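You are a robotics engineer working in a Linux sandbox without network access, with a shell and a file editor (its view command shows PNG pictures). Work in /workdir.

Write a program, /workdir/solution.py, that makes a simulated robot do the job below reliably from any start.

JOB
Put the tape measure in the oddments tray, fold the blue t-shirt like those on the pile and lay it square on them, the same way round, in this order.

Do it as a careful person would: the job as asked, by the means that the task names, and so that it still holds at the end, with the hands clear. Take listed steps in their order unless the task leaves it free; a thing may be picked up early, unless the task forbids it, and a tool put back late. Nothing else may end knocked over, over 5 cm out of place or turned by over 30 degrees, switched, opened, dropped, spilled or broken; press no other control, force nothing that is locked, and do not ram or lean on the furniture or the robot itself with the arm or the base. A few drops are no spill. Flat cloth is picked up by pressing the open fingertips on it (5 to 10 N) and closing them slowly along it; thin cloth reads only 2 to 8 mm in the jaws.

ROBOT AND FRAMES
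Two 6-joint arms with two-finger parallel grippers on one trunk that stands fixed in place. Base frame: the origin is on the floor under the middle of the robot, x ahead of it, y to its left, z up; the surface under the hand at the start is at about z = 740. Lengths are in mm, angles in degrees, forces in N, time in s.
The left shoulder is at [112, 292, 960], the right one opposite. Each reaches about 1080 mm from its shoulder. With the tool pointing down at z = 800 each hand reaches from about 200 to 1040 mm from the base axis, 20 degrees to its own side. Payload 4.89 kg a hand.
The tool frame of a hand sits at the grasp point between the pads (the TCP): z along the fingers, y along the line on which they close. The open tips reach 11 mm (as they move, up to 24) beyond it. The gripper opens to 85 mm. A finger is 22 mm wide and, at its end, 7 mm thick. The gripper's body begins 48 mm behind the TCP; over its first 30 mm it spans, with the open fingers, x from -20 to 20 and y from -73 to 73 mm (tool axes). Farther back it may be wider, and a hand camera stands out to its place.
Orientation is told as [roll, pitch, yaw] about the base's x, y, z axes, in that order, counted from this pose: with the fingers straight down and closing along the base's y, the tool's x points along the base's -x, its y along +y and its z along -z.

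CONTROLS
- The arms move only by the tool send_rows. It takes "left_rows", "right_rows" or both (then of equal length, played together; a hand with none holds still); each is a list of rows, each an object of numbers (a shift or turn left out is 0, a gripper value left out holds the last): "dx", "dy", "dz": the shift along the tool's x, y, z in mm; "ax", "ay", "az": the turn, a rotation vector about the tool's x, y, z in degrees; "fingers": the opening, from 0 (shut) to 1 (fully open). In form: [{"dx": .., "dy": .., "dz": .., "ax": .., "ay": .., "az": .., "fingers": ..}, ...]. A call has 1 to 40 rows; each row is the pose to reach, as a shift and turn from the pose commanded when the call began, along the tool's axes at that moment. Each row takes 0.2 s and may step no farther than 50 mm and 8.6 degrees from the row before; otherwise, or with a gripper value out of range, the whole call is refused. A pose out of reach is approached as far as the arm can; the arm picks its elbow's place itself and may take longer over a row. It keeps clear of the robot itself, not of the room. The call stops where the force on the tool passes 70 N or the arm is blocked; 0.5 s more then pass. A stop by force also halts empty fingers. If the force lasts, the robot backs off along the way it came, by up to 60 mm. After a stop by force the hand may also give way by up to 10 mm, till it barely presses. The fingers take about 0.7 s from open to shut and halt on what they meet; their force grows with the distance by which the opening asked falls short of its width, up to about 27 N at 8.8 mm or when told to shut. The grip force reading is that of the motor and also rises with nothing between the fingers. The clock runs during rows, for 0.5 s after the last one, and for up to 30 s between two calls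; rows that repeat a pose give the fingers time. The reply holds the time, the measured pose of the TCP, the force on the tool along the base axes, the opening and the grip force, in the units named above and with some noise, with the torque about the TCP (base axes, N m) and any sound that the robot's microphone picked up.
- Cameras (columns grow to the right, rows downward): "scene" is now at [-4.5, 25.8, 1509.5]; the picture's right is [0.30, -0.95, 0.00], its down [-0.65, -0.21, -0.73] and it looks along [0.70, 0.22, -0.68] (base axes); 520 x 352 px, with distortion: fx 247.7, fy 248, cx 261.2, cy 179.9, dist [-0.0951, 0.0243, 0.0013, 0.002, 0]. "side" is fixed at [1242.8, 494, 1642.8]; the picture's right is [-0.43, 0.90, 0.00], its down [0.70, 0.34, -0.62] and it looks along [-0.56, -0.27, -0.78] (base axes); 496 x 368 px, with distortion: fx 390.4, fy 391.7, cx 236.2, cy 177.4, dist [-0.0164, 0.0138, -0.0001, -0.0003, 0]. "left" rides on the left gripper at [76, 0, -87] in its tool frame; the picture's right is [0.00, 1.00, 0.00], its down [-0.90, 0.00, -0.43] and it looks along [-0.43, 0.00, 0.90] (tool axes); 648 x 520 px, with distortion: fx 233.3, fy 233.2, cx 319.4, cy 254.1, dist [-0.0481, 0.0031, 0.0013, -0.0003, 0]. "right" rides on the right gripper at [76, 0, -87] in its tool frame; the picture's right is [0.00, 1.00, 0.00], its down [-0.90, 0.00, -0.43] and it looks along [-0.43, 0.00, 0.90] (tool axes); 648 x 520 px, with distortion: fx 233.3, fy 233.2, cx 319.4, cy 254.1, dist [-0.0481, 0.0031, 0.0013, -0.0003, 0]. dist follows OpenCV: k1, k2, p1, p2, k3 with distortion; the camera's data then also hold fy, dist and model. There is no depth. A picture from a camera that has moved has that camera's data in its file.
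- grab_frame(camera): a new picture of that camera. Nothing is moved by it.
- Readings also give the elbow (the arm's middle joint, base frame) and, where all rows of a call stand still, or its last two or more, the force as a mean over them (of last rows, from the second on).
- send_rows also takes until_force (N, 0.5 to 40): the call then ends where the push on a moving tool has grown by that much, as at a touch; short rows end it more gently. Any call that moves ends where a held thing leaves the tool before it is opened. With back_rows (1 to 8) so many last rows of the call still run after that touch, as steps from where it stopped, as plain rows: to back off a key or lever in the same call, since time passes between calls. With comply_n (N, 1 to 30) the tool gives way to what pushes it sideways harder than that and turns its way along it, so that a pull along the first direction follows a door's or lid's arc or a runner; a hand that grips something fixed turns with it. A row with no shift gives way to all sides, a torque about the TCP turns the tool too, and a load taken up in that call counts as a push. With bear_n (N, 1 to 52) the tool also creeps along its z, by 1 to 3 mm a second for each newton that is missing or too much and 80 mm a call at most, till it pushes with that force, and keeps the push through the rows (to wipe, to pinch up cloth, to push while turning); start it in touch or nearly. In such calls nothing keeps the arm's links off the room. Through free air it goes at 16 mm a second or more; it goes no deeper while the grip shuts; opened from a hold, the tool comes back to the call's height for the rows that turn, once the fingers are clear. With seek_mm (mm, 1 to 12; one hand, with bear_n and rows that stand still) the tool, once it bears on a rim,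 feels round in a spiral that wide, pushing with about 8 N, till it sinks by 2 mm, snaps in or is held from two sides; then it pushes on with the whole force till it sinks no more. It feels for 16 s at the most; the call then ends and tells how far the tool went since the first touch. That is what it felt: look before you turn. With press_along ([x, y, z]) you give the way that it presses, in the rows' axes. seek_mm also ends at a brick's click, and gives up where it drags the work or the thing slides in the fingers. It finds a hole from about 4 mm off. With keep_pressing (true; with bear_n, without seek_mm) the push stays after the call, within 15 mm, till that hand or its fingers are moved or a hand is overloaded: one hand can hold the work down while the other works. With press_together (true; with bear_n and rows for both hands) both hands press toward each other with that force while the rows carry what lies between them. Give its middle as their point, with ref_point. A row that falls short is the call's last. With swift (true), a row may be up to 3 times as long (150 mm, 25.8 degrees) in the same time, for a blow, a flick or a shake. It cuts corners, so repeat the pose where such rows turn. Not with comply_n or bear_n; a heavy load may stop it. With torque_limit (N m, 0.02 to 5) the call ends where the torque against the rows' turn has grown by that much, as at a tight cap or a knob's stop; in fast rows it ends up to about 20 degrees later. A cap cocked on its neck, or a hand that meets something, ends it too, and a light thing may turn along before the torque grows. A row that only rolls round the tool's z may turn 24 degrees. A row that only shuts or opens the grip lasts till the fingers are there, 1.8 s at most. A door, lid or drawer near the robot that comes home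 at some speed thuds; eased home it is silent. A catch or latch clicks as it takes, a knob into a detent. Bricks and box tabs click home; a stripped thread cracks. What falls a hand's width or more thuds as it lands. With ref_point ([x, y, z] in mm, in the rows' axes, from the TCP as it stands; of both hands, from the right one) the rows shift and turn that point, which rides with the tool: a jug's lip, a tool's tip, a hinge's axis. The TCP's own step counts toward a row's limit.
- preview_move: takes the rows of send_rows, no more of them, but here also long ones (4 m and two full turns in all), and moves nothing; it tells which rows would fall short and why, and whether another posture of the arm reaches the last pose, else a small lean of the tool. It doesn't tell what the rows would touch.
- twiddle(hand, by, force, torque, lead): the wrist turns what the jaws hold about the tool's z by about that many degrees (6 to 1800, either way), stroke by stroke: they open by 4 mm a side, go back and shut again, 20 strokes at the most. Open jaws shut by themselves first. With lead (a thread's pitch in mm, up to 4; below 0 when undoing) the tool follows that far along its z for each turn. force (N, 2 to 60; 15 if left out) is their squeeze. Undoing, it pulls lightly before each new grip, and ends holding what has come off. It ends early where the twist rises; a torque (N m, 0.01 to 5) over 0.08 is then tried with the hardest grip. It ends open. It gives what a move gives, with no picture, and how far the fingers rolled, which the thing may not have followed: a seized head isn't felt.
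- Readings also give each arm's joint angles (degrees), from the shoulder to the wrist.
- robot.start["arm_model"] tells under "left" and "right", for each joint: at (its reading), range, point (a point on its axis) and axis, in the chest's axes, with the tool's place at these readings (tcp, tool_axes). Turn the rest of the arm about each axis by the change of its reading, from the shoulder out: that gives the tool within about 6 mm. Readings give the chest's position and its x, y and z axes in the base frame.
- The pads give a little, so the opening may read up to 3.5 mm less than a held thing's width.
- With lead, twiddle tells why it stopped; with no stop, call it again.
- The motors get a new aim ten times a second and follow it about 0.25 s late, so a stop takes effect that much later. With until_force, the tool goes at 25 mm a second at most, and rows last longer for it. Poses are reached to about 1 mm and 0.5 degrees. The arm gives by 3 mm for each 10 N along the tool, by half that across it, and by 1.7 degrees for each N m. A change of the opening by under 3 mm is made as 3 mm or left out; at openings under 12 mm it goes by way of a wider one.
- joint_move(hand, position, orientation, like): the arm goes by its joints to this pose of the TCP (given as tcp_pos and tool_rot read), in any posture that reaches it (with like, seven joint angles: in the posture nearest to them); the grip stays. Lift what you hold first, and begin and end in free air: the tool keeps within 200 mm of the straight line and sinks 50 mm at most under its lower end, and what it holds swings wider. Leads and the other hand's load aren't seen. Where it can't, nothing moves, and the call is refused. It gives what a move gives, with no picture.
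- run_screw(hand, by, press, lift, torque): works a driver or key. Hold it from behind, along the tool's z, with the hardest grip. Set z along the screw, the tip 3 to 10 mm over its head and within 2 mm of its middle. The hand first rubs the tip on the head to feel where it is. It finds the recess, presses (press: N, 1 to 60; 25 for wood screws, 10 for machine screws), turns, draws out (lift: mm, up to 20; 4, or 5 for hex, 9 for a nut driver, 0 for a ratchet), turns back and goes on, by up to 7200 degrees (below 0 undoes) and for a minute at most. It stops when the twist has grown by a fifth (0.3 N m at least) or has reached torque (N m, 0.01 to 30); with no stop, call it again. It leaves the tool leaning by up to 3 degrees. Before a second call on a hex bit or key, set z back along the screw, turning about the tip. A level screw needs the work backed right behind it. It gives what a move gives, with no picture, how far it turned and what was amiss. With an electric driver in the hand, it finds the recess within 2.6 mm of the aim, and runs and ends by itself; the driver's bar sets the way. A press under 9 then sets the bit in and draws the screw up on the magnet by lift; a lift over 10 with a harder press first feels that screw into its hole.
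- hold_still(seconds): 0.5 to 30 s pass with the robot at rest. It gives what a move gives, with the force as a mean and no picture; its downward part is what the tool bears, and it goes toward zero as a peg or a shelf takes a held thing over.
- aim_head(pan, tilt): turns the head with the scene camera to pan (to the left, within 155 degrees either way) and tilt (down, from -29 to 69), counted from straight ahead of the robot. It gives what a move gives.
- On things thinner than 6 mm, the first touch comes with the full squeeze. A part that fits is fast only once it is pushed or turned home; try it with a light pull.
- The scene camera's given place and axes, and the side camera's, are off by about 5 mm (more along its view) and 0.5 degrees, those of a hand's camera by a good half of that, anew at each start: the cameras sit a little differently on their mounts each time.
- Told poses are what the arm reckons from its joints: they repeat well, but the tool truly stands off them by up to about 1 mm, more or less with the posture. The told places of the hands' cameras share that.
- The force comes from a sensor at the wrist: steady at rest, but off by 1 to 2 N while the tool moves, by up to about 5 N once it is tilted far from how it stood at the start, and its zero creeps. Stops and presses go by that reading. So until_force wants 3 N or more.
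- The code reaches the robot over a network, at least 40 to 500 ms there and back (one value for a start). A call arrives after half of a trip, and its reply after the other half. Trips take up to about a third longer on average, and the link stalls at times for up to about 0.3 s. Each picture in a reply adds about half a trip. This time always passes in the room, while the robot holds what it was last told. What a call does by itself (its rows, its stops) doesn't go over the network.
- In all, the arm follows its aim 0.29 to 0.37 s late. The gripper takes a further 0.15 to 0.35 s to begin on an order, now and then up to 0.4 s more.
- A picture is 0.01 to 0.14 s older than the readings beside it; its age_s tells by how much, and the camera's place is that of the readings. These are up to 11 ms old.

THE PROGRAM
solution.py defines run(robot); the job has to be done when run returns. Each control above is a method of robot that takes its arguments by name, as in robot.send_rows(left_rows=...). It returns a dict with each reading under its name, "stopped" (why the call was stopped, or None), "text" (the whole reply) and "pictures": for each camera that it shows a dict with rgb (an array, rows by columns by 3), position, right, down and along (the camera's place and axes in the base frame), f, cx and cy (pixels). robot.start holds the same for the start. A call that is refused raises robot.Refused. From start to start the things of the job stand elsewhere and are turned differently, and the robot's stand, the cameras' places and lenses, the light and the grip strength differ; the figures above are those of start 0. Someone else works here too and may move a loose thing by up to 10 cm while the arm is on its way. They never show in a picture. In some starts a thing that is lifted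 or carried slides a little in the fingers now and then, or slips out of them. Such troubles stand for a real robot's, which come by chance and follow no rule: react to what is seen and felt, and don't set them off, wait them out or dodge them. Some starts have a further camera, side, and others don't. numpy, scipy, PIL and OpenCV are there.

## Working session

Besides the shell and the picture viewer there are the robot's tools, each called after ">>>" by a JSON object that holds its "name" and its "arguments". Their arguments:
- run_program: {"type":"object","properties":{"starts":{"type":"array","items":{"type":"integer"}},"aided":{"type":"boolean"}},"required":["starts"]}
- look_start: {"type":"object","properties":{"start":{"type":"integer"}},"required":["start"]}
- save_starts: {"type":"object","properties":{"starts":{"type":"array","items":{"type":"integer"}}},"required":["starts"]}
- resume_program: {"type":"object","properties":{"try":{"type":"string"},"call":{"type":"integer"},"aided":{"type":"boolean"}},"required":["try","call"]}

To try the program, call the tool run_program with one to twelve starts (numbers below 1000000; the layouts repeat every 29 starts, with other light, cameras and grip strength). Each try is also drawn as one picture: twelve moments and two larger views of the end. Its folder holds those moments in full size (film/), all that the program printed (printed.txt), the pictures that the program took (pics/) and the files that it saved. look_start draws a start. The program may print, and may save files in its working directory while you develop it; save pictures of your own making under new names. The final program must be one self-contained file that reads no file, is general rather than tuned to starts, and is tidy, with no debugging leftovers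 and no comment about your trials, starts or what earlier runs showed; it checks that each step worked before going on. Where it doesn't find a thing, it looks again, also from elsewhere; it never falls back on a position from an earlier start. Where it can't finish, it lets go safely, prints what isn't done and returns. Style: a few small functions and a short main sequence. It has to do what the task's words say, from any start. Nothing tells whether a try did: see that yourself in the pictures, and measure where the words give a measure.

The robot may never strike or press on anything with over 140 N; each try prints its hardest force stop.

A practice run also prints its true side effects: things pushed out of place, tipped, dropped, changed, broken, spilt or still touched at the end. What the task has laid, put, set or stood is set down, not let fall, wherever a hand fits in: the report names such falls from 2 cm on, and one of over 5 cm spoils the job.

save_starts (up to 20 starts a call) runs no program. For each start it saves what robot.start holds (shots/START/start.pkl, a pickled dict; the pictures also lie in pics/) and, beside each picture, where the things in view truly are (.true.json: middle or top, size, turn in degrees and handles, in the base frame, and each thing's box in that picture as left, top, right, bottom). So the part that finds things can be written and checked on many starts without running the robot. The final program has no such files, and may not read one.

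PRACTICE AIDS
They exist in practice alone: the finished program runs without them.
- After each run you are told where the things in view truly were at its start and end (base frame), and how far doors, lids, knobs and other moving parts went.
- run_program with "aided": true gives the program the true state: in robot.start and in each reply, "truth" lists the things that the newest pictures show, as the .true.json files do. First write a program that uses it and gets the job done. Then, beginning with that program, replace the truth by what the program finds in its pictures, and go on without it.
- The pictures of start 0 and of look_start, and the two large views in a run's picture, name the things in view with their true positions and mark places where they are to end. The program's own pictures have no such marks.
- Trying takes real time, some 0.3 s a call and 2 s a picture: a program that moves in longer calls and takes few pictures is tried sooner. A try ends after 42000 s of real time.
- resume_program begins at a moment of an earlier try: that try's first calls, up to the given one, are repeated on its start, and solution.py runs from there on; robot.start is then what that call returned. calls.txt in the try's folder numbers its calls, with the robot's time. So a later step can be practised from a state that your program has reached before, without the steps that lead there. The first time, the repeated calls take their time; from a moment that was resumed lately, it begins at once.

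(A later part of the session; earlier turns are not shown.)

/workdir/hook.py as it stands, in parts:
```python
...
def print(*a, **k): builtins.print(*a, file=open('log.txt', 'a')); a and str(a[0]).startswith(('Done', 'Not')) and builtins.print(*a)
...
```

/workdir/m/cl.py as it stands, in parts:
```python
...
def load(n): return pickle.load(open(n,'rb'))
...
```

```bash
cd /workdir; ls; wc prog.py; cat prog.py
```

```text
arms.py
body.py
core.py
crop.py
dbg.py
exp.py
eye.py
fake.py
grips.py
hook.py
lay.py
lib.py
m
measure.py
mk.py
old
pics
pics.py
piles.pkl
prog.py
runs
sheet.py
short.py
shots
solution.py
start0
tab.py
tmp1.py
tmp2.py
tmp3.py
v
  666  3954 29562 prog.py
"""Puts the tape measure in the tray, then folds the blue t-shirt and lays it on the pile.

The t-shirt is lifted by its hem and spread face up, lifted by its waist and laid down doubled,
then lifted along a line beside the collar and let down on the pile so that both sides go under.
Lengths are in mm and angles in degrees, in the base frame.
"""
from collections import namedtuple

import cv2
import numpy as np
from scipy import ndimage as ndi
from scipy.spatial.transform import Rotation, Slerp

HANDS = ('left', 'right')
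SIDE = {'left': 1, 'right': -1}
ARM_BASE = {'left': np.array([60., 420., 960.]), 'right': np.array([60., -420., 960.])}
DOWN = np.diag([-1., 1., -1.])
UP = np.array([0., 0., 1.])
TIP = 24.                   # from the TCP to the shut fingertips
TABLE = 740.
PILE_TOP = 779.
PILE_LENGTH, PILE_WIDTH = 372., 286.
PRINT_TO_WAIST = 145.       # from the lettering down to the cross fold
PRINT_TO_SHOULDER = 169.
SHOULDER_TO_HEM = 636.      # along the side of the doubled t-shirt, both leaves together

Scene = namedtuple('Scene', 'edge pile tray tape corners')


class Trouble(Exception):
    """A step has not worked."""


# ---------------------------------------------------------------- geometry

def unit(v):
    return v / np.linalg.norm(v, axis=-1, keepdims=True)


def heading(degrees):
    return np.array([np.cos(np.radians(degrees)), np.sin(np.radians(degrees)), 0.])


def angle_of(v):
    return np.degrees(np.arctan2(v[1], v[0]))


def point(x, y, height=0.):
    return np.array([x, y, TABLE + height])


class Box(namedtuple('Box', 'middle turn')):
    """The place and heading of something rectangular."""

    def at(self, ahead, left, up=0.):
        return self.middle + ahead * heading(self.turn) + left * heading(self.turn + 90) + up * UP

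    def offset(self, spots):
        """How far ahead and to the left of the middle the spots are."""
        return (spots[..., :2] - self.middle[:2]) @ np.c_[heading(self.turn), heading(self.turn + 90)][:2]


def on_pile(pile, spots, margin=0.):
    return (abs(pile.offset(spots)) < np.array([PILE_LENGTH, PILE_WIDTH]) / 2 + margin).all()


def pile_side(pile, x):
    """y of the pile's left side at x."""
    near, far = (pile.at(end * PILE_LENGTH / 2, PILE_WIDTH / 2) for end in (-1, 1))
    return np.interp(x, [near[0], far[0]], [near[1], far[1]])


def tipped(toward, degrees):
    """Rotation that leans downward fingers toward a heading."""
    return Rotation.from_rotvec(np.multiply.outer(np.radians(degrees), heading(toward - 90))).as_matrix()


def tool(yaw=0., lean=0., toward=None):
    upright = Rotation.from_euler('z', yaw, degrees=True).as_matrix() @ DOWN
    return tipped(yaw if toward is None else toward, lean) @ upright


def lean_of(rot):
    return np.degrees(np.arccos(min(1., -rot[2, 2])))


def touching(rot):
    """How far the middle of the fingertips is over a surface that their edge touches."""
    return 11 * np.hypot(*rot[:2, 2]) * UP


def headroom(rots):
    """How far the hand's camera and knuckles stay over the fingertips."""
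    return (rots[..., 2, :] @ np.array([[76, 0, -111], [0, 48, -86], [0, -48, -86]]).T).min(-1) - 22


def bearing(hand, tip):
    return angle_of(tip - ARM_BASE[hand])


def spare_reach(hand, tip, along):
    """By how much the arm is short of straight with its fingers pointing `along` (one direction a row)."""
    wrist = tip - (TIP + 242) * along - ARM_BASE[hand]
    swing = np.arctan2(wrist[:, 1], wrist[:, 0]) + SIDE[hand] * np.arcsin(134 / np.hypot(*wrist.T[:2]).clip(134))
    out = np.stack([np.cos(swing), np.sin(swing), 0 * swing], 1)
    knuckle = wrist - 100 * unit(np.cross(along, np.cross(UP, out)))
    return 816 - np.hypot((knuckle * out).sum(1), knuckle[:, 2])


def in_reach(hand, tip, rot, toward=None, spare=10.):
    """The attitude `rot`, leaned outward just enough for the arm to get there."""
    toward = bearing(hand, tip) if toward is None else toward
    rots = tipped(toward, np.arange(0, 90, .5)) @ rot
    return rots[np.argmax(np.minimum(spare_reach(hand, tip, rots[:, :, 2]), spare))]


def farthest(y, span, height):
    """The largest x that both hands reach, `span` apart about y."""
    aside = abs(y) + abs(ARM_BASE['left'][1] - span / 2)
    return ARM_BASE['left'][0] + np.sqrt(1058 ** 2 - aside ** 2 - (TABLE + height - ARM_BASE['left'][2]) ** 2)


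def abreast(way, y, span, yaw=0.):
    """Both hands `span` apart about y, through way points (x, height, lean)."""
    return {hand: [(point(x, y + SIDE[hand] * span / 2, height), tool(SIDE[hand] * yaw, lean, 0))
                   for x, height, lean in way] for hand in HANDS}


# ---------------------------------------------------------------- the robot

class Rig:
    """The robot and its latest readings. A pose is a pair: fingertip point, rotation matrix."""

    def __init__(self, robot):
        self.robot, self.last = robot, robot.start

    def rot(self, hand):
        return Rotation.from_euler('xyz', self.last[hand + '_tool_rot'], degrees=True).as_matrix() @ DOWN

    def tip(self, hand):
        return np.array(self.last[hand + '_tcp_pos']) + TIP * self.rot(hand)[:, 2]

    def shifted(self, hand, shift):
        return self.tip(hand) + shift, self.rot(hand)

    def gap(self, hand):
        return self.last[hand + '_finger_gap']

    def squeeze(self, hand):
        return self.last[hand + '_grasp_force']

    def look(self, camera):
        return self.robot.grab_frame(camera=camera)['pictures'][camera]

    def jaws(self, openings, **options):
        """Takes the fingers of each hand through its list of openings."""
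        rows = {hand + '_rows': [{'fingers': float(each)} for each in steps] for hand, steps in openings.items()}
        self.last = self.robot.send_rows(**rows, **options)

    def path(self, ways, speed):
        """Poses 0.2 s apart; the hands pass their n-th way points together."""
        tips = {h: np.array([self.tip(h)] + [tip for tip, _ in way]) for h, way in ways.items()}
        rots = {h: Rotation.from_matrix([self.rot(h)] + [rot for _, rot in way]) for h, way in ways.items()}
        knots = np.arange(len(next(iter(tips.values()))))
        fine = np.linspace(0, knots[-1], 12 * knots[-1] + 1)
        cost = 1e-6
        for h in ways:
            tips[h] = np.stack([np.interp(fine, knots, axis) for axis in tips[h].T], 1)
            rots[h] = Rotation.from_matrix([in_reach(h, tip, rot, spare=min(10., 40 * t - 10)) for t, tip, rot
                                            in zip(fine, tips[h], Slerp(knots, rots[h])(fine).as_matrix())])
            turns = np.degrees((rots[h][:-1].inv() * rots[h][1:]).magnitude())
            steps = np.linalg.norm(np.diff(tips[h], axis=0), axis=1)
            cost = np.maximum(cost, np.maximum(steps / speed, turns / 8.))
        clock = np.r_[0, np.cumsum(cost)]
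        pace = np.ones(int(np.ceil(clock[-1])))
        if len(pace) > 1:
            pace = np.r_[1 / 3, 2 / 3, pace[2:], 2 / 3, 1 / 3]
        times = np.minimum(np.cumsum(pace) / pace.sum() * clock[-1], clock[-1])
        return {h: list(zip(np.stack([np.interp(times, clock, axis) for axis in tips[h].T], 1),
                            Slerp(clock, rots[h])(times).as_matrix())) for h in ways}

    def move(self, ways, speed=45., fingers=None, rest=0, **options):
        """Leads each hand of `ways` through its poses. Tells whether it got there without a stop."""
        paths = {h: path + path[-1:] * rest for h, path in self.path(ways, speed).items()}
        origin = {h: (self.tip(h), self.rot(h)) for h in paths}
        for first in range(0, len(next(iter(paths.values()))), 40):
            rows = {}
            for h, path in paths.items():
                opening = fingers[h] if isinstance(fingers, dict) else fingers
                rows[h + '_rows'] = [row(origin[h], pose, opening) for pose in path[first:first + 40]]
                origin[h] = path[first:first + 40][-1]
            self.last = self.robot.send_rows(**rows, **options)
            if self.last['stopped'] or any(np.linalg.norm(self.tip(h) - origin[h][0]) > 40 for h in paths):
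                return False
        return True

    def go(self, ways, **options):
        if not self.move(ways, **options):
            raise Trouble(self.last['stopped'] or 'an arm fell short of its goal')


def row(origin, pose, fingers):
    (tip0, rot0), (tip, rot) = origin, pose
    shift = rot0.T @ (tip - TIP * rot[:, 2] - tip0 + TIP * rot0[:, 2])
    turn = Rotation.from_matrix(rot0.T @ rot).as_rotvec(degrees=True)
    values = dict(zip(('dx', 'dy', 'dz', 'ax', 'ay', 'az'), map(float, [*shift, *turn])))
    return values if fingers is None else dict(values, fingers=float(fingers))


# ---------------------------------------------------------------- pictures

CELL = 2.
XS, YS = np.meshgrid(np.arange(480, 1300, CELL), np.arange(-480, 960, CELL), indexing='ij')


def project(picture, points):
    offset = points - picture['position']
    depth = offset @ picture['along']
    x, y = (offset @ picture[axis] / np.maximum(depth, 1e-3) for axis in ('right', 'down'))
    k1, k2, p1, p2, k3 = picture['dist']
    r = x * x + y * y
    radial = 1 + r * (k1 + r * (k2 + r * k3))
    u = picture['f'] * (x * radial + 2 * p1 * x * y + p2 * (r + 2 * x * x)) + picture['cx']
    v = picture['fy'] * (y * radial + p1 * (r + 2 * y * y) + 2 * p2 * x * y) + picture['cy']
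    return [np.where((depth < 1) | (r > 5), -1e4, c).astype(np.float32) for c in (u, v)]


def chart(picture, z):
    """The picture laid onto the level plane z; black where that is out of view."""
    u, v = project(picture, np.stack([XS, YS, np.full_like(XS, z)], -1))
    return cv2.remap(cv2.GaussianBlur(picture['rgb'].astype(np.float32), (0, 0), .6), u, v, cv2.INTER_LINEAR)


def disc(mm):
    return cv2.getStructuringElement(cv2.MORPH_ELLIPSE, (int(mm / CELL) | 1,) * 2)


def opened(mask, mm):
    return cv2.morphologyEx(mask.astype(np.uint8), cv2.MORPH_OPEN, disc(mm)) > 0


def closed(mask, mm):
    return cv2.morphologyEx(mask.astype(np.uint8), cv2.MORPH_CLOSE, disc(mm)) > 0


def grown(mask, mm):
    return cv2.dilate(mask.astype(np.uint8), disc(2 * mm)) > 0


def spots(mask):
    return np.stack([XS[mask], YS[mask]], 1)


def blobs(mask, least):
    """The connected parts of more than `least` square mm, largest first."""
    labels, count = ndi.label(mask)
    areas = ndi.sum(mask, labels, range(1, count + 1)) * CELL ** 2
    return [labels == i + 1 for i in np.argsort(-areas) if areas[i] > least]


def outline(mask):
    """Middle, sides and turn (within 45 degrees of x) of the least rectangle round a mask."""
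    middle, sides, turn = cv2.minAreaRect(spots(mask).astype(np.float32))
    return np.array(middle), sorted(sides), (turn + 45) % 90 - 45


def blueness(image):
    return (image[..., 2] - image[..., 0]) / (image[..., 2] + image[..., 0] + 8)


def cloth(image):
    return opened(ndi.binary_fill_holes((blueness(image) > .1) & (image[..., 2] > 1.08 * image[..., 1])), 8)


def balanced(image):
    """The chart with its colours scaled so that the table is always the same tan."""
    colours = cv2.blur(image, (7, 7))[(abs(XS - 850) < 200) & (abs(YS - 350) < 450) & image.any(2)]
    warmth = colours[:, 0] - colours[:, 2]
    low, high = np.percentile(warmth, [70, 92])
    return image / np.median(colours[(warmth >= low) & (warmth <= high)], 0) * [200, 170, 125]


def find_edge(picture):
    """x of the table's near edge."""
    red = balanced(chart(picture, TABLE))[:, abs(YS[0] - 300) < 200, 0]
    first = np.median(opened(red > 120, 14).argmax(0))
    return XS[0, 0] + CELL * first + 1 if first > 0 else None


def find_tape(picture, pile):
    """The foot of the tape measure, on the pile or on the table."""
    for z in (PILE_TOP, TABLE):
        image = chart(picture, z + 11)
        yellow = (blueness(image) < -.42) & (image[..., 1] > .55 * image[..., 0]) & (image[..., 0] > 50)
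        for part in blobs(opened(ndi.binary_fill_holes(yellow), 30), 1300):
            foot = np.r_[spots(part).mean(0), z]
            if part.sum() * CELL ** 2 < 6000 and (z == TABLE or on_pile(pile, foot)):
                return foot
    return None


def find_tray(picture):
    """A grey square of the tray's size, or in glaring light a dark one, with the table round it."""
    image = balanced(chart(picture, TABLE + 12))
    red, green, tone = image[..., 0], image[..., 1], blueness(image)
    dull = (tone < .08) & (green < 1.06 * red) & ~grown(cloth(image), 10)
    for mask in (dull & (tone > -.14) & (red < 180), dull & (red < 135)):
        for part in blobs(opened(closed(opened(mask, 4), 14), 12), 3000):
            middle, (short, long), turn = outline(part)
            around = tone[grown(part, 25) & ~grown(part, 10)]
            if 85 < short and long < 135 and middle[0] < 1050 and np.median(around) < -.17:
                return Box(np.r_[middle, TABLE], turn)
    return None


def find_pile(picture):
    """The middle of the pile's top, and the heading of its collars."""
    for part in sorted(blobs(cloth(chart(picture, 760.)) & (XS > 560), 4e4), key=lambda part: YS[part].mean()):
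        middle, sides, turn = outline(part)
        if np.allclose(sides, [PILE_WIDTH, PILE_LENGTH], atol=35):
            return Box(np.r_[middle, PILE_TOP] + 7 * heading(turn), turn)
    return None


def find_hem_corners(picture):
    """For each hand a hem corner of the loose t-shirt, headed along the side seam."""
    parts = blobs(cloth(chart(picture, TABLE + 2)) & (XS > 560), 4e4)
    if not parts:
        return None
    shirt = spots(max(parts, key=lambda part: YS[part].mean()))
    hull = cv2.convexHull(shirt.astype(np.float32))[:, 0]
    apart = np.linalg.norm(hull[:, None] - hull[None], axis=2)
    ends = sorted(hull[list(np.unravel_index(apart.argmax(), apart.shape))], key=lambda end: -end[1])
    corners = {}
    for hand, end in zip(HANDS, ends):
        inward = shirt[np.linalg.norm(shirt - end, axis=1) < 55].mean(0) - end
        corners[hand] = Box(np.r_[end - 5 * unit(inward), TABLE], angle_of(inward) + 45 * SIDE[hand])
    return corners if apart.max() < 530 else None


def find_corner(picture, hand, guess):
    """A hem corner seen from close by, if it is about where it is thought to be."""
    outward = -heading(guess.turn - 45 * SIDE[hand])
    near = spots(cloth(chart(picture, TABLE + 2)) & (np.hypot(XS - guess.middle[0], YS - guess.middle[1]) < 35))
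    if not len(near):
        return None
    out = near @ outward[:2]
    corner = point(*near[out > out.max() - 2].mean(0)) + 3 * outward
    return Box(corner, guess.turn) if np.linalg.norm(corner - guess.middle) < 20 else None


def find_print(picture, guess):
    """The white lettering on the cloth, if it is near `guess`."""
    image = chart(picture, guess[2])
    blue = cloth(image) & (np.hypot(XS - guess[0], YS - guess[1]) < 200)
    if not blue.any():
        return None
    red, _, bright = np.median(image[blue], 0)
    white = ~grown(~blue, 6) & (image[..., 0] > red + .45 * bright) & (image[..., 2] > 1.15 * bright)
    for part in blobs(closed(white, 20), 800):
        middle, sides, turn = outline(part)
        if 100 < sides[1] < 160 and np.linalg.norm(middle - guess[:2]) < 120:
            return Box(np.r_[middle, guess[2]], turn)
    return None


def find_ends(picture, edge, y):
    """x of the near and of the far end of the cloth on the table, along the line at y."""
    for part in blobs(cloth(chart(picture, TABLE + 8)) & (XS > edge - 30) & (abs(YS - y) < 12), 5000):
        return XS[part].min(), XS[part].max()
    return None


def look_for(rig, what, stands, find):
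    """What `find` makes of the hands' pictures from `stands`, or else from places round about."""
    for shift in ([0, 0, 0], [60, 50, 20], [-50, -50, 60], [20, 90, 110]):
        if any(np.linalg.norm(rig.tip(hand) - tip - shift) > 10 for hand, (tip, _) in stands.items()):
            rig.go({hand: [(tip + shift, rot)] for hand, (tip, rot) in stands.items()})
        seen = find(*map(rig.look, stands))
        if all(each is not None for each in seen):
            return seen
    raise Trouble(what + ' cannot be made out')


def read_scene(left, right):
    pile = find_pile(right)
    tape = find_tape(left, pile) if pile else None
    if pile and (tape is None or tape[1] < 150):
        tape = find_tape(right, pile)
    return Scene(find_edge(left), pile, find_tray(left), tape, find_hem_corners(left))


def survey(rig):
    stands = {'left': (point(680, 420, 390), tool(0, 18)), 'right': (point(680, -120, 390), tool(0, 18))}
    return look_for(rig, 'one of the things on the table', stands, read_scene)


# ---------------------------------------------------------------- the tape measure

def tape_grip(hand, tape):
    return in_reach(hand, tape + 60 * UP, tool(bearing(hand, tape)))


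def holds_tape(rig, hand):
    return 45 < rig.gap(hand) < 62


def take_tape(rig, hand, scene):
    """Grips the tape measure. Gives the fingertips' place relative to its foot, or None."""
    rot = tape_grip(hand, scene.tape)
    rig.go({hand: [(scene.tape + 130 * UP, rot)]}, fingers=1)
    tape = find_tape(rig.look(hand), scene.pile)
    if tape is None or np.linalg.norm(tape - scene.tape) > 25:
        return None
    if not (rig.move({hand: [(tape + 55 * UP, rot), (tape + 30 * UP, rot)]})
            and rig.move({hand: [(tape + 2 * UP + touching(rot), rot)]}, speed=8, until_force=5)):
        return None
    rig.jaws({hand: [0]})
    if holds_tape(rig, hand):
        return rig.tip(hand) - tape
    rig.jaws({hand: [1]})
    return None


def aloft(rig, hand):
    return np.r_[rig.tip(hand)[:2], PILE_TOP + 46], rig.rot(hand)


def set_down(rig, hand, tip, rot):
    """Lowers the tape measure till it bears, and lets go unless it met something too early."""
    if rig.move({hand: [(np.r_[tip[:2], PILE_TOP + 46], rot), (tip + 34 * UP, rot)]}):
        rig.move({hand: [(tip - 6 * UP, rot)]}, speed=8, until_force=4)
        if rig.tip(hand)[2] < tip[2] + 10:
            rig.jaws({hand: [.78]})


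def bring_closer(rig, scene):
    """The right hand moves the tape measure to where the left one can take it."""
    hold = take_tape(rig, 'right', scene)
    rot = rig.rot('right')
    if hold is not None and rig.move({'right': [aloft(rig, 'right')]}):
        set_down(rig, 'right', scene.pile.at(-110, 70) + hold, rot)


def bring_to_tray(rig, scene):
    """The left hand sets the tape measure down with its fingers in two corners of the tray."""
    rig.go({'right': [(point(640, -330, 360), tool(0, 10))]})
    hold, tray = take_tape(rig, 'left', scene), scene.tray
    rot = rig.rot('left')

    def turn():
        return tool(tray.turn + 45 - bearing('left', scene.tape)) @ DOWN

    for _ in range(3):
        if hold is None or not holds_tape(rig, 'left'):
            return
        if rig.move({'left': [aloft(rig, 'left'), (tray.middle + [60, -90, 130], turn() @ rot)]}):
            tray = find_tray(rig.look('left')) or tray
            set_down(rig, 'left', tray.middle + 4 * UP + turn() @ hold, turn() @ rot)


def stow_tape(rig):
    for _ in range(8):
        scene = survey(rig)
        if np.linalg.norm(scene.tape - scene.tray.middle) < 32:
            return scene
        hand = 'right' if lean_of(tape_grip('left', scene.tape)) > 26 else 'left'
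        (bring_closer if hand == 'right' else bring_to_tray)(rig, scene)
        if holds_tape(rig, hand):
            break
        rig.go({hand: [rig.shifted(hand, 110 * UP)]})
    raise Trouble('the tape measure did not get into the tray')


# ---------------------------------------------------------------- the t-shirt

def release(rig):
    """Opens both hands and draws them off the cloth."""
    rig.jaws({hand: [.38] for hand in HANDS})
    rig.go({hand: [rig.shifted(hand, 45 * UP - 25 * rig.rot(hand)[:, 2])] for hand in HANDS})


def pinch(rig, grips, force):
    """Gathers the cloth at a pose with an opening for each hand, and lifts it a little. Tells whether both have it."""
    def at(*heights):
        return {hand: [(tip + height * UP + touching(rot), rot) for height in heights]
                for hand, (tip, rot, _) in grips.items()}

    rig.go(at(100, 25, 5), fingers={hand: opening for hand, (_, _, opening) in grips.items()})
    rig.jaws({hand: [opening] * 3 + [0] for hand, (_, _, opening) in grips.items()}, bear_n=force)
    weak = [hand for hand in HANDS if rig.squeeze(hand) < 15]
    if weak:
        rig.jaws({hand: [.045, 0] for hand in weak})
    if min(map(rig.gap, HANDS)) > 2 and rig.move(at(60)) and min(map(rig.gap, HANDS)) > 2:
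        return True
    rig.go(at(10))
    release(rig)
    rig.go(at(120))
    return False


def pick_up(rig, what, plan, force=6):
    """Pinches the cloth where `plan` says, looking anew till both hands have it."""
    for attempt in range(4):
        grips = plan(attempt)
        if grips and pinch(rig, grips, force + attempt):
            return grips
    raise Trouble(what + ' could not be picked up')


def carry(rig, ways, **options):
    rig.go(ways, **options)
    if min(map(rig.gap, HANDS)) < .7:
        raise Trouble('the t-shirt slipped out of a hand')


def hem_grips(rig, corners):
    def grip(hand, corner):
        tip = corner.at(14, -27 * SIDE[hand])
        return tip, in_reach(hand, tip + 25 * UP, tool(corner.turn), corner.turn), .42

    first = {hand: grip(hand, corner) for hand, corner in corners.items()}
    rig.go({hand: [(tip + 100 * UP, rot)] for hand, (tip, rot, _) in first.items()}, fingers=.42)
    seen = {hand: find_corner(rig.look(hand), hand, corner) for hand, corner in corners.items()}
    return {hand: grip(hand, corner) for hand, corner in seen.items()} if all(seen.values()) else None


def spread(rig, scene):
    """Lays the t-shirt face up beside the pile, a little of its hem over the table's edge. Gives the waist's middle."""
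    edge, span = scene.edge, 450
    y = max(pile_side(scene.pile, edge + 330) + 235, pile_side(scene.pile, edge) + 250)
    waist = point(edge + 175, min(y, scene.tray.middle[1] - 300))
    pick_up(rig, 'the hem', lambda again: hem_grips(rig, (survey(rig) if again else scene).corners))
    carry(rig, abreast([(780, 340, 25), (edge + 90, 620, 42), (edge + 90, 730, 45)], waist[1], span), rest=3)

    # The cloth lies down without sliding while the hands sink as fast as they travel.
    foot = waist[0] - 407
    top = next(height for height in range(600, 400, -5) if foot + height < farthest(waist[1], span, height))
    carry(rig, abreast([(foot + 2 * top - 690, 690, 45), (foot + top, top, 45)], waist[1], span), speed=40)
    carry(rig, abreast([(foot + top, top - 25, 45), (foot + 350, 325, 30), (foot + 140, 140, 20),
                        (edge - 130, 0, 10), (edge - 75, -130, 15)], waist[1], span))
    rig.jaws({hand: [.5] for hand in HANDS})
    rig.go(abreast([(edge - 120, -90, 12), (edge - 120, 140, 10)], waist[1], span))
    return waist


def waist_grips(rig, waist):
    guess = waist + [PRINT_TO_WAIST, 0, 10]
    rig.go({'left': [(guess + [30, 70, 300], tool(0, 10))], 'right': [(waist + [-100, -260, 230], tool(45, 10))]})
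    mark, = look_for(rig, 'the lettering', {'left': rig.shifted('left', 0)}, lambda view: [find_print(view, guess)])
    tips = {hand: point(mark.middle[0] - PRINT_TO_WAIST, mark.middle[1] + 205 * SIDE[hand]) for hand in HANDS}
    return {hand: (tip, in_reach(hand, tip + 25 * UP, tool(-90 * SIDE[hand]), 90), .6) for hand, tip in tips.items()}


def double(rig, scene, waist):
    """Folds the hem half under, with the left side on the table by the pile. Gives the fold's middle."""
    edge, pile, span = scene.edge, scene.pile, 406
    grips = pick_up(rig, 'the waist', lambda again: waist_grips(rig, waist))
    x, y, _ = (grips['left'][0] + grips['right'][0]) / 2
    fold = point(edge + 26, max(pile_side(pile, edge + 310) + 64, pile_side(pile, edge) + 40) - 141)
    far = min(fold[0] + 440, farthest(fold[1], span, 440))
    rise = abreast([(x + 20, 200, 20), (x + 70, 400, 35), (edge + 330, 440, 45)], y, span, -90)
    over = abreast([(far, 440, 45)], fold[1], span, -90)
    carry(rig, {hand: rise[hand] + over[hand] for hand in HANDS}, rest=2)
    ways = abreast([(far, 400, 45), (far - 10, 345, 45), (fold[0] + 120, 128, 30), (fold[0], 20, 25)],
                   fold[1], span, -90)
    for *_, (tip, _) in ways.values():
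        tip[2] += (PILE_TOP - TABLE) * on_pile(pile, tip, 25)
    carry(rig, ways, speed=40)
    release(rig)
    return fold


def side_grips(rig, scene, fold):
    """Both ends of the line that becomes the left side; the far one takes in shoulder and hem."""
    stands = {hand: (fold + [85, y, 330], tool(0, 14)) for hand, y in zip(HANDS, (280, -10))}
    guess = np.r_[fold[0] + PRINT_TO_WAIST, fold[1], PILE_TOP + 3]
    (near, far), mark = look_for(rig, 'the doubled t-shirt', stands, lambda left, right: (
        find_ends(left, scene.edge, fold[1] + 144), find_print(right, guess)))
    if abs(mark.middle[0] - near - PRINT_TO_WAIST) > 40 or abs(mark.turn) > 12:
        raise Trouble('the cross fold came out wrong')
    slant = 113 * np.radians(mark.turn)
    shoulder = mark.middle[0] + PRINT_TO_SHOULDER - slant
    hem = min(far, near + SHOULDER_TO_HEM - (shoulder - near))
    first = point(max(near + 20, scene.edge + 16), mark.middle[1] + 145, 2)
    second = point(min(hem - 15, shoulder + 10), max(mark.middle[1] + 134 + slant, fold[1] + 129), 2)
    grips = {'left': (first, tool(-10, 18), .5),
             'right': (second, in_reach('right', second + 25 * UP, tool(10, 15), 10), .9)}
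    rig.go({hand: [(grips[hand][0] + shift, grips[hand][1])]
            for hand, shift in zip(HANDS, ([0, 110, 200], [-30, -90, 200]))})
    return grips


def far_attitude(tip, turn, roll, room):
    """The right hand's attitude nearest to a roll about the pile's axis that reaches `tip` with headroom."""
    rolls, pitches = np.mgrid[0:61:3, 0:81:2].reshape(2, -1)
    rots = tipped(turn + 90, rolls) @ tipped(turn + 10, pitches) @ tool(turn + 10)
    short = np.maximum(12 - spare_reach('right', tip, rots[:, :, 2]), 0)
    cost = .3 * (rolls - roll) ** 2 + (pitches - 20) ** 2 + 1e3 * short + 50 * np.maximum(room - headroom(rots), 0)
    return rots[cost.argmin()]


def in_line(way, pile, span):
    """One hand `span` behind the other along the pile, through way points (left, up, roll) over its middle."""
    ways = {hand: [] for hand in HANDS}
    for left, up, roll in way:
        for start in -158. - np.arange(0, 60, 4):
            tip = pile.at(start + span, min(left, .91 * left), up)
            rot = far_attitude(tip, pile.turn, roll, 35 - up)
            if spare_reach('right', tip, rot[None, :, 2])[0] > 6:
                break
        ways['left'].append((pile.at(start, left, up), tool(pile.turn - 10, 25 + roll / 2.4, pile.turn - 55)))
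        ways['right'].append((tip + max(0, 30 - up - headroom(rot)) * UP, rot))
    return ways


def stack(rig, scene, fold):
    """Hangs the doubled t-shirt over the pile and lets it down to the right and back, so that both sides go under."""
    grips = pick_up(rig, 'the side', lambda again: side_grips(rig, scene, fold), force=7)
    span = np.linalg.norm(grips['right'][0] - grips['left'][0]) + 9
    carry(rig, in_line([(70, 300, 32), (35, 510, 37)], scene.pile, span), rest=3)
    carry(rig, in_line([(35, 480, 37), (-58, 389, 37), (-150, 298, 30)], scene.pile, span), speed=35)
    carry(rig, in_line([(0, 148, 20), (138, 22, 8)], scene.pile, span), speed=35)
    release(rig)


def inspect(rig, pile):
    """Takes the hands clear, and checks the t-shirt's lettering and outline against the pile."""
    def find(_, view):
        parts = blobs(cloth(chart(view, PILE_TOP + 12)) & (XS > 560), 4e4)
        return find_print(view, pile.at(-30, 0, 25)), spots(parts[0]) if parts else None

    stands = {'left': (pile.middle + [-150, 330, 280], tool(-20, 18)), 'right': (pile.middle + [-60, 0, 360], tool(0, 8))}
    mark, shirt = look_for(rig, 'the folded t-shirt', stands, find)
    centred = (abs(pile.offset(mark.middle) - [-30, 0]) < 25).all() and abs(mark.turn - pile.turn) < 8
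    if not (centred and on_pile(pile, shirt, 25)):
        raise Trouble('it does not lie square on the pile')


# ---------------------------------------------------------------- the job

def give_up(rig):
    """Sets down over the table whatever is held, lets go and takes the hands clear."""
    if any(rig.gap(hand) > .7 and rig.squeeze(hand) > 3 for hand in HANDS):
        x, _, z = np.min([rig.tip(hand) for hand in HANDS], 0)
        above = np.array([max(0, 720 - x), 0, PILE_TOP + 100 - z])
        rig.move({hand: [rig.shifted(hand, np.maximum(above, 0) * UP), rig.shifted(hand, above)] for hand in HANDS})
        rig.move({hand: [rig.shifted(hand, -132 * UP)] for hand in HANDS}, speed=10, until_force=5)
    rig.jaws({hand: [1] for hand in HANDS})
    rig.move({hand: [rig.shifted(hand, max(0, TABLE + 250 - rig.tip(hand)[2]) * UP)] for hand in HANDS})


def run(robot):
    rig = Rig(robot)
    to_do = ['put the tape measure in the tray', 'fold the t-shirt and lay it square on the pile']
    try:
        scene = stow_tape(rig)
        to_do.pop(0)
        waist = spread(rig, scene)
        fold = double(rig, scene, waist)
        stack(rig, scene, fold)
        inspect(rig, scene.pile)
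        print('Done: the tape measure is in the tray and the t-shirt lies folded on the pile.')
    except (Trouble, robot.Refused) as trouble:
        print(f'Not done: {"; ".join(to_do)} ({trouble}).')
        give_up(rig)
```

```bash
cd /workdir; cat hook.py; cat mk.py; cat fake.py; cat tmp3.py; cat measure.py; cat arms.py
```

```text
import builtins, pickle, sys, collections
np.set_printoptions(precision=1, suppress=True, linewidth=250)
def print(*a, **k): builtins.print(*a, file=open('log.txt', 'a')); a and str(a[0]).startswith(('Done', 'Not')) and builtins.print(*a)
STEPS = ('take_tape', 'set_down', 'bring_closer', 'bring_to_tray', 'survey', 'stow_tape', 'hem_grips', 'waist_grips', 'side_grips', 'spread', 'double', 'stack', 'inspect', 'give_up')
COUNT = collections.Counter()
def where(kind):
    f = sys._getframe(2); names = []
    while f: names.append(f.f_code.co_name); f = f.f_back
    step = next((n for n in names if n in STEPS), 'x'); step += '_pinch' if 'pinch' in names else ''
    COUNT[step, kind] += 1
    return '%s%d' % (step, COUNT[step, kind])
def show(rig, tag):
    r = rig.last
    print(tag, 't=%.1f' % r['t'], (r['stopped'] or '')[:70], ' | '.join('%s %s lean %.0f F%s gap %s@%s' % (h[0], rig.tip(h).round().astype(int).tolist(), lean_of(rig.rot(h)), np.round(r[h + '_force']).astype(int).tolist(), r[h + '_finger_gap'], r[h + '_grasp_force']) for h in HANDS))
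def keep(rig, camera, name, tell=False):
    if camera not in rig.robot.start['pictures'] and camera == 'side' and not RESUMED: camera = 'scene'
    r = rig.robot.grab_frame(camera=camera); pic = r['pictures'][camera]; truth = r.get('truth')
    pickle.dump(dict(pic, truth=truth), open(name + '.pkl', 'wb'))
    for t in truth or []:
        if tell and t['name'] == 'blue works t-shirt': print('   ', name, {k: t[k] for k in ('own_corners', 'neck', 'top_z', 'lies_open', 'corners')})
    return pic
RESUMED = False
SHOTS = {'spread1': 'a', 'spread3': 'b', 'double_pinch2': 'c', 'double1': 'd', 'double3': 'e', 'stack_pinch2': 'f', 'stack1': 'g', 'stack2': 'h', 'stack3': 'k', 'inspect1': 'm'}
def _look(rig, camera): return keep(rig, camera, where(camera) + '_' + camera)
def _move(rig, *a, _old=Rig.move, **k):
    ok = _old(rig, *a, **k); tag = where('move'); show(rig, tag + ('' if ok else ' FALSE'))
    if not ok: print(rig.last['text'][-400:].replace('\n', ' '))
    if tag in SHOTS: keep(rig, 'side', SHOTS[tag], True)
    return ok
def _jaws(rig, *a, _old=Rig.jaws, **k): _old(rig, *a, **k); show(rig, 'jaws_' + where('jaws'))
Rig.look, Rig.move, Rig.jaws = _look, _move, _jaws
WATCH = dict(read_scene=(), take_tape=('tape',), hem_grips=('corners', 'seen'), waist_grips=('waist', 'mark'), spread=('top', 'foot'), double=('fold', 'far'),
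             side_grips=('near', 'far', 'mark', 'shoulder', 'hem', 'first', 'second'), inspect=('mark', 'centred'))
def _prof(frame, event, arg):
    n = frame.f_code.co_name
    if event == 'return' and n in WATCH:
        L = frame.f_locals; print('#' + n, arg if n == 'read_scene' else '', *['%s=%s' % (k, L[k]) for k in WATCH[n] if k in L])
_run = run
def run(robot):
    sys.setprofile(_prof)
    try: vary(robot); _run(robot)
    finally: sys.setprofile(None)
def vary(robot): pass
import sys
open('solution.py','w').write(''.join(open(f).read() for f in ['prog.py']+sys.argv[1:]))
"""kinematic stand-in for the robot with the finders replaced by the truth"""
import pickle, json, glob, sys, os, numpy as np, traceback
from scipy.spatial.transform import Rotation as Rot
import arms, prog
from prog import Box, point, heading
from lib import DOWN, slack
PILES=pickle.load(open('/workdir/piles.pkl','rb'))
class Refused(Exception): pass
class Fake:
    Refused=Refused
    def __init__(s,n):
        s.start=pickle.load(open(f'/workdir/shots/{n}/start.pkl','rb')); s.r=dict(s.start); s.t=0; s.n=n; s.k=0
    def send_rows(s,**k):
        r=dict(s.r); n=0; tr={}; r['stopped']=None; st=[f.name for f in traceback.extract_stack() if f.filename.endswith('prog.py')]
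        for h in ('left','right'):
            rows=k.get(h+'_rows')
            if not rows: continue
            assert 1<=len(rows)<=40; assert n in (0,len(rows)); n=len(rows)
            p0=np.array(r[h+'_tcp_pos']); R0=Rot.from_euler('xyz',r[h+'_tool_rot'],degrees=True).as_matrix()@DOWN; p,R=p0,R0
            for w in rows:
                q=p0+R0@[w.get(a,0) for a in('dx','dy','dz')]; Q=R0@Rot.from_rotvec([w.get(a,0) for a in('ax','ay','az')],degrees=True).as_matrix()
                assert np.linalg.norm(q-p)<=50,('step',np.linalg.norm(q-p)); assert np.degrees(Rot.from_matrix(R.T@Q).magnitude())<=8.6
                p,R=q,Q; tr.setdefault(h,[]).append((p,R))
                if 'fingers' in w: assert 0<=w['fingers']<=1; r[h+'_finger_gap']=85*w['fingers'] if w['fingers'] else 54 if 'take_tape' in st else 4.4; r[h+'_grasp_force']=25*(w['fingers']==0)
            r[h+'_tcp_pos']=list(map(float,p.round(1))); r[h+'_tool_rot']=list(map(float,Rot.from_matrix(R@DOWN).as_euler('xyz',degrees=True).round(1)))
            if 'set_down' in st and 'jaws' in st: s.tape=np.r_[p[:2]+24*R[:2,2],779 if h=='right' else 740]
        s.k+=1; now={h:(np.array(r[h+'_tcp_pos']),Rot.from_euler('xyz',r[h+'_tool_rot'],degrees=True).as_matrix()@DOWN) for h in('left','right')}
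        c=min(arms.clearance(*[tr[h][i] if h in tr else now[h] for h in('left','right')]) for i in range(n)); sl=min((round(slack(h,*w)),h) for h in tr for w in tr[h]); lo=min([arms.lowest(h,*w) for h in tr for w in tr[h] if w[0][0]>s.edge-30] or [(999,)])
        q7=max(abs(arms.roll(h,*w)) for h in tr for w in tr[h])
        if q7>168 or c[0]<35 or sl[0]<3 or lo[0]<783: print('  start',s.n,'call',s.k,st[1:-1],'clear',c,'slack',sl,'low',lo,'q7',round(q7))
        if 'pinch' in st and 'bear_n' in k: s.note.append('%s lean %d %d'%(st[1],*[prog.lean_of(now[h][1]) for h in now]))
        s.t+=n*.2+.7; r['t']=s.t; s.r=r
        if s.k==s.fail: r['stopped']='test'
        return r
    def grab_frame(s,camera): s.t+=.2; return dict(pictures={camera:None})
def one(n,fail=0):
    f=Fake(n); f.fail=fail; pc,py,f.edge=PILES[n]; f.note=[]
    T={t['name']:t for g in glob.glob(f'/workdir/shots/{n}/pics/*.true.json') for t in json.load(open(g))['things']}
    f.tape=np.r_[T['tape measure']['centre'][:2],779]; t=T['oddments tray']; tray=Box(point(*t.get('top',t.get('centre'))[:2]),0.); o=np.array(T['blue works t-shirt']['own_corners'][:2]); a=prog.angle_of(o[0]-o[1])-90
    corners={'left':Box(point(*o[0][:2]),a-23),'right':Box(point(*o[1][:2]),a+26)}
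    prog.read_scene=lambda l,r: prog.Scene(f.edge,Box(pc,py),tray,f.tape,corners); prog.find_tape=lambda *a:f.tape; prog.find_tray=lambda p:tray
    prog.find_corner=lambda p,h,g:g; prog.find_print=lambda p,g:Box(g-[12*(g[2]>770),0,0],0.); prog.find_ends=lambda p,e,y:(e+14,e+336); prog.inspect=lambda *a:None
    prog.run(f); print(n,'t',round(f.t),f.note)
if __name__=='__main__':
    for n in sys.argv[1:]: one(*map(int,n.split(':')))
import pickle,numpy as np,arms,prog
from prog import *
P=pickle.load(open('piles.pkl','rb'))
W=[(70,300,32),(35,510,37),(35,480,37),(-58,389,37),(-150,298,30),(0,148,20),(138,22,8)]
for s in (27,0,20,22,9,10,8):
    pc,py,e=P[s]; pile=Box(pc,py); w=in_line(W,pile,296)
    for sh in (0,60):
        o=[]
        for (l,up,_),(f,rf),(g,rg) in zip(W,w['left'],w['right']):
            f=f+sh*np.clip((up-298)/180,0,1)*heading(py+90)
            o.append('%4d lean %2d back %2d'%(arms.clearance(arms.at(f,rf),arms.at(g,rg))[0],lean_of(rg),-158-pile.offset(f)[0]))
        print(s,sh,' |'.join(o))
"""final packet against the pile: python3 measure.py run starts..."""
import sys,pickle,os,numpy as np,cv2
from core import project,heading
from sheet import sheet
run=sys.argv[1]; ims=[]; MM=1.1
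for s in sys.argv[2:]:
    f=f'runs/{run}_start{s}/m_right.pkl'
    if not os.path.exists(f): continue
    p=pickle.load(open(f,'rb')); T=p['truth']
    piles=[t for t in T if t['name'].startswith('folded')]; sh=[t for t in T if t['name']=='blue works t-shirt']
    if not piles or not sh: print(s,'not seen'); continue
    top=max(piles,key=lambda t:t['centre'][2]); c=np.array(top['centre']); a=top['yaw']+90; U,L=heading(a),heading(a+90); t=sh[0]
    q=lambda P:'%4d,%4d,%2d'%((np.array(P)-c)@U,(np.array(P)-c)@L,P[2]-779)
    C=sorted(t['corners'],key=lambda P:np.arctan2((np.array(P)-c)@L,(np.array(P)-c)@U))
    print('%3s'%s,'corners',' | '.join(map(q,C)),'  neck',q(t['neck']),' centre',q(t['centre']),' top',t['top_z']-779,' own',' | '.join(map(q,t['own_corners'])))
    u,l=np.meshgrid(np.arange(230,-230,-MM),np.arange(200,-200,-MM),indexing='ij')
    P=c*[1,1,0]+u[...,None]*U+l[...,None]*L+[0,0,792]
    im=cv2.remap(p['rgb'],*project(p,P),cv2.INTER_CUBIC); im=(255*(im/255.)**.9*min(1.7,215/np.percentile(im,97))).clip(0,255).astype(np.uint8)
    px=lambda u,l:(int((200-l)/MM),int((230-u)/MM))
    for du,col in ((0,(255,255,0)),(25,(255,60,60)),(-25,(255,60,60))):
        for su in (1,-1):
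            for sl in (1,-1):
                cv2.line(im,px(su*(183+du),sl*(140+du)),px(su*(183+du),sl*(110+du)),col,1); cv2.line(im,px(su*(183+du),sl*(140+du)),px(su*(153+du),sl*(140+du)),col,1)
            cv2.line(im,px(su*(183+du),10),px(su*(183+du),-10),col,1); cv2.line(im,px(10,su*(140+du)),px(-10,su*(140+du)),col,1)
    cv2.putText(im,s,(5,20),0,.7,(255,255,0),2); ims.append(im)
sheet(ims,4,'v/t.png',1.15)
"""offline capsule model of both arms"""
import numpy as np
from lib import BASE, unit, tool, TIP, slack, heading
def capsules(h,p,R,gap=30):
    side=1 if h=='left' else -1; B=BASE[h]; z=R[:,2]; p=np.asarray(p,float)
    W=p-242*z; d=W-B
    a=np.arctan2(d[1],d[0])+side*np.arcsin(min(1,134/np.hypot(d[0],d[1])))
    out=np.array([np.cos(a),np.sin(a),0]); n=np.array([-out[1],out[0],0]); inn=-side*n
    w=unit(np.cross(z,n)); K=W-100*w; K0=K-127*inn
    r,hz=(K-B)@out,(K-B)[2]; D=min(np.hypot(r,hz),816.9)
    el=np.arctan2(hz,r)+np.arccos((425**2+D*D-392**2)/(2*425*D))
    E=B+425*(np.cos(el)*out+[0,0,np.sin(el)])
    y=R[:,1]; cam=p+76*R[:,0]-87*z
    return dict(upper=(B+138*inn,E+138*inn,55),elbow=(E+145*inn,E-10*inn,58),fore=(E+7*inn,K0,42),w1=(K0-20*inn,K,42),w2=(K-25*w,W,42),w3=(W-25*z,p-150*z,42),body=(p-150*z,p-85*z,42),
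        link=(p-62*z-48*y,p-62*z+48*y,22),f1=(p-45*z+(gap/2+8)*y,p+14*z+(gap/2+4)*y,12),f2=(p-45*z-(gap/2+8)*y,p+14*z-(gap/2+4)*y,12),cam=(cam,cam-30*z,22))
T=np.linspace(0,1,14)[:,None]
def pts(c):
    P=np.concatenate([a+(b-a)*T for a,b,r in c.values()]); r=np.repeat([v[2] for v in c.values()],len(T)); return P,r,np.repeat(list(c),len(T))
def clearance(l,r):
    P,a,na=pts(capsules('left',*l)); Q,b,nb=pts(capsules('right',*r))
    D=np.linalg.norm(P[:,None]-Q[None],axis=2)-a[:,None]-b[None]; i,j=np.unravel_index(D.argmin(),D.shape)
    return round(D.min()),str(na[i]),str(nb[j])
def lowest(h,p,R):
    c=capsules(h,p,R); return min((round(min(a[2],b[2])-r),k) for k,(a,b,r) in c.items() if k[0]!='f' or k=='fore')
def at(tip,R): return np.array(tip,float)-TIP*R[:,2],R
if __name__=='__main__':
    from scipy.spatial.transform import Rotation as Rot
    from lib import DOWN
    E=lambda *e: Rot.from_euler('xyz',e,degrees=True).as_matrix()@DOWN
    print(clearance(([626.6,225.7,930.4],E(-1.6,-4.2,.9)),([653.5,128,1041.3],E(.3,-17.9,-.3))))
    print(clearance(([644,236,888],E(.3,-1.4,-13)),([653.5,128,1041.3],E(.3,-17.9,-.3))))
    print(capsules('left',[537.8,469.2,999.5],tool())['elbow'])
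    print('B simultaneous: left H_r, right S_r')
    for ll,lr in ((0,30),(20,30),(25,35)): print(ll,lr,clearance(at([625,125,745],tool(0,ll,-70)),at([940,110,745],tool(0,lr,30))),slack('right',*at([940,110,745],tool(0,lr,30))))
    print('A simultaneous: left S_r, right H_r')
    for ll,lr in ((10,0),(20,20),(25,25)): print(ll,lr,clearance(at([945,110,745],tool(0,ll,-20)),at([625,125,745],tool(0,lr,90))),slack('left',*at([945,110,745],tool(0,ll,-20))))
    print('B strip: left far, right near')
    for y in (280,380):
      for ll,lr in ((0,25),(15,30)): print(y,ll,lr,clearance(at([905,y,750],tool(-90,ll,-40)),at([655,y,750],tool(-90,lr,55))),slack('right',*at([655,y,750],tool(-90,lr,55))))
def roll(h,p,R):
    c=capsules(h,p,R); w=unit(c['w2'][1]-c['w2'][0]); return np.degrees(np.arctan2(np.cross(-w,R[:,0])@R[:,2],-w@R[:,0]))
```

```bash
cd /workdir; python3 tmp3.py; python3 - <<'E'
import pickle
P=pickle.load(open('piles.pkl','rb'))
for k,v in P.items(): print(k, v[0].round(), round(v[1],1), v[2])
E
```

```text
27 0   72 lean 57 back  0 |  32 lean 82 back  0 |  44 lean 76 back  0 |  -3 lean 60 back  0 |  -2 lean 60 back  0 |  46 lean 44 back  0 |  53 lean 34 back  0
27 60   73 lean 57 back  0 |  86 lean 82 back  0 |  99 lean 76 back  0 |  26 lean 60 back  0 |  -2 lean 60 back  0 |  46 lean 44 back  0 |  53 lean 34 back  0
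0 0   75 lean 54 back  0 |  44 lean 76 back  0 |  47 lean 73 back  0 |  35 lean 66 back  0 |  11 lean 56 back  0 |  61 lean 40 back  0 |  71 lean 30 back  0
0 60   75 lean 54 back  0 |  99 lean 76 back  0 | 102 lean 73 back  0 |  64 lean 66 back  0 |  11 lean 56 back  0 |  61 lean 40 back  0 |  71 lean 30 back  0
20 0   71 lean 57 back  0 |  18 lean 86 back  0 |  44 lean 77 back  0 |  45 lean 66 back  0 |  26 lean 60 back  0 |  52 lean 44 back  0 |  48 lean 39 back  0
20 60   72 lean 57 back  0 |  76 lean 86 back  0 |  98 lean 77 back  0 |  73 lean 66 back  0 |  26 lean 60 back  0 |  52 lean 44 back  0 |  48 lean 39 back  0
22 0  110 lean 56 back  0 |  53 lean 71 back  0 |  62 lean 68 back  0 |  72 lean 64 back  0 |  48 lean 54 back  0 |  80 lean 37 back  0 |  74 lean 30 back  0
22 60  110 lean 56 back  0 | 109 lean 71 back  0 | 119 lean 68 back  0 | 101 lean 64 back  0 |  48 lean 54 back  0 |  80 lean 37 back  0 |  74 lean 30 back  0
9 0  113 lean 64 back  0 |  71 lean 86 back 16 |  70 lean 84 back  3 | 127 lean 63 back  0 | 124 lean 48 back  0 | 117 lean 45 back  0 |  98 lean 59 back 16
9 60  113 lean 64 back  0 | 125 lean 86 back 16 | 124 lean 84 back  3 | 147 lean 63 back  0 | 124 lean 48 back  0 | 117 lean 45 back  0 |  98 lean 59 back 16
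10 0  142 lean 57 back  0 | 112 lean 78 back  0 | 106 lean 70 back  0 | 133 lean 62 back  0 | 103 lean 43 back  0 | 114 lean 36 back  0 |  91 lean 42 back  0
10 60  143 lean 57 back  0 | 140 lean 78 back  0 | 144 lean 70 back  0 | 160 lean 62 back  0 | 103 lean 43 back  0 | 114 lean 36 back  0 |  91 lean 42 back  0
8 0  141 lean 62 back  0 |  67 lean 82 back  0 |  98 lean 76 back  0 | 134 lean 63 back  0 | 112 lean 45 back  0 | 116 lean 39 back  0 | 103 lean 54 back  0
8 60  141 lean 62 back  0 | 121 lean 82 back  0 | 137 lean 76 back  0 | 156 lean 63 back  0 | 112 lean 45 back  0 | 116 lean 39 back  0 | 103 lean 54 back  0
0 [ 907. -162.  779.] 18.0 600
1 [ 852. -169.  779.] 5.0 600
2 [874. -82. 779.] 4.0 600
3 [ 829. -115.  779.] -1.0 600
4 [ 889. -109.  779.] 1.0 600
5 [ 818. -153.  779.] 0.0 600
6 [ 864. -108.  779.] 0.0 600
7 [ 847. -194.  779.] 2.0 600
8 [ 915. -120.  779.] -2.0 600
9 [ 952. -166.  779.] -9.0 650
10 [ 914. -170.  779.] -2.4 650
11 [ 869. -144.  779.] 8.0 600
12 [ 837. -115.  779.] 2.0 600
13 [ 858. -152.  779.] -2.0 600
14 [870. -45. 779.] -6.0 600
15 [ 846. -106.  779.] 0.0 600
16 [ 870. -195.  779.] 5.7 650
17 [ 897. -142.  779.] 4.0 600
18 [ 830. -165.  779.] -9.0 600
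19 [830. -63. 779.] -3.0 600
20 [ 928. -170.  779.] 11.6 650
21 [ 894. -133.  779.] -3.4 600
22 [ 902. -177.  779.] 12.0 600
23 [ 801. -105.  779.] 0.0 600
24 [ 882. -109.  779.] -1.1 600
25 [815. -95. 779.] 1.0 600
26 [ 826. -123.  779.] -7.0 600
27 [ 917. -157.  779.] 18.1 650
28 [ 888. -155.  779.] 0.5 600
```

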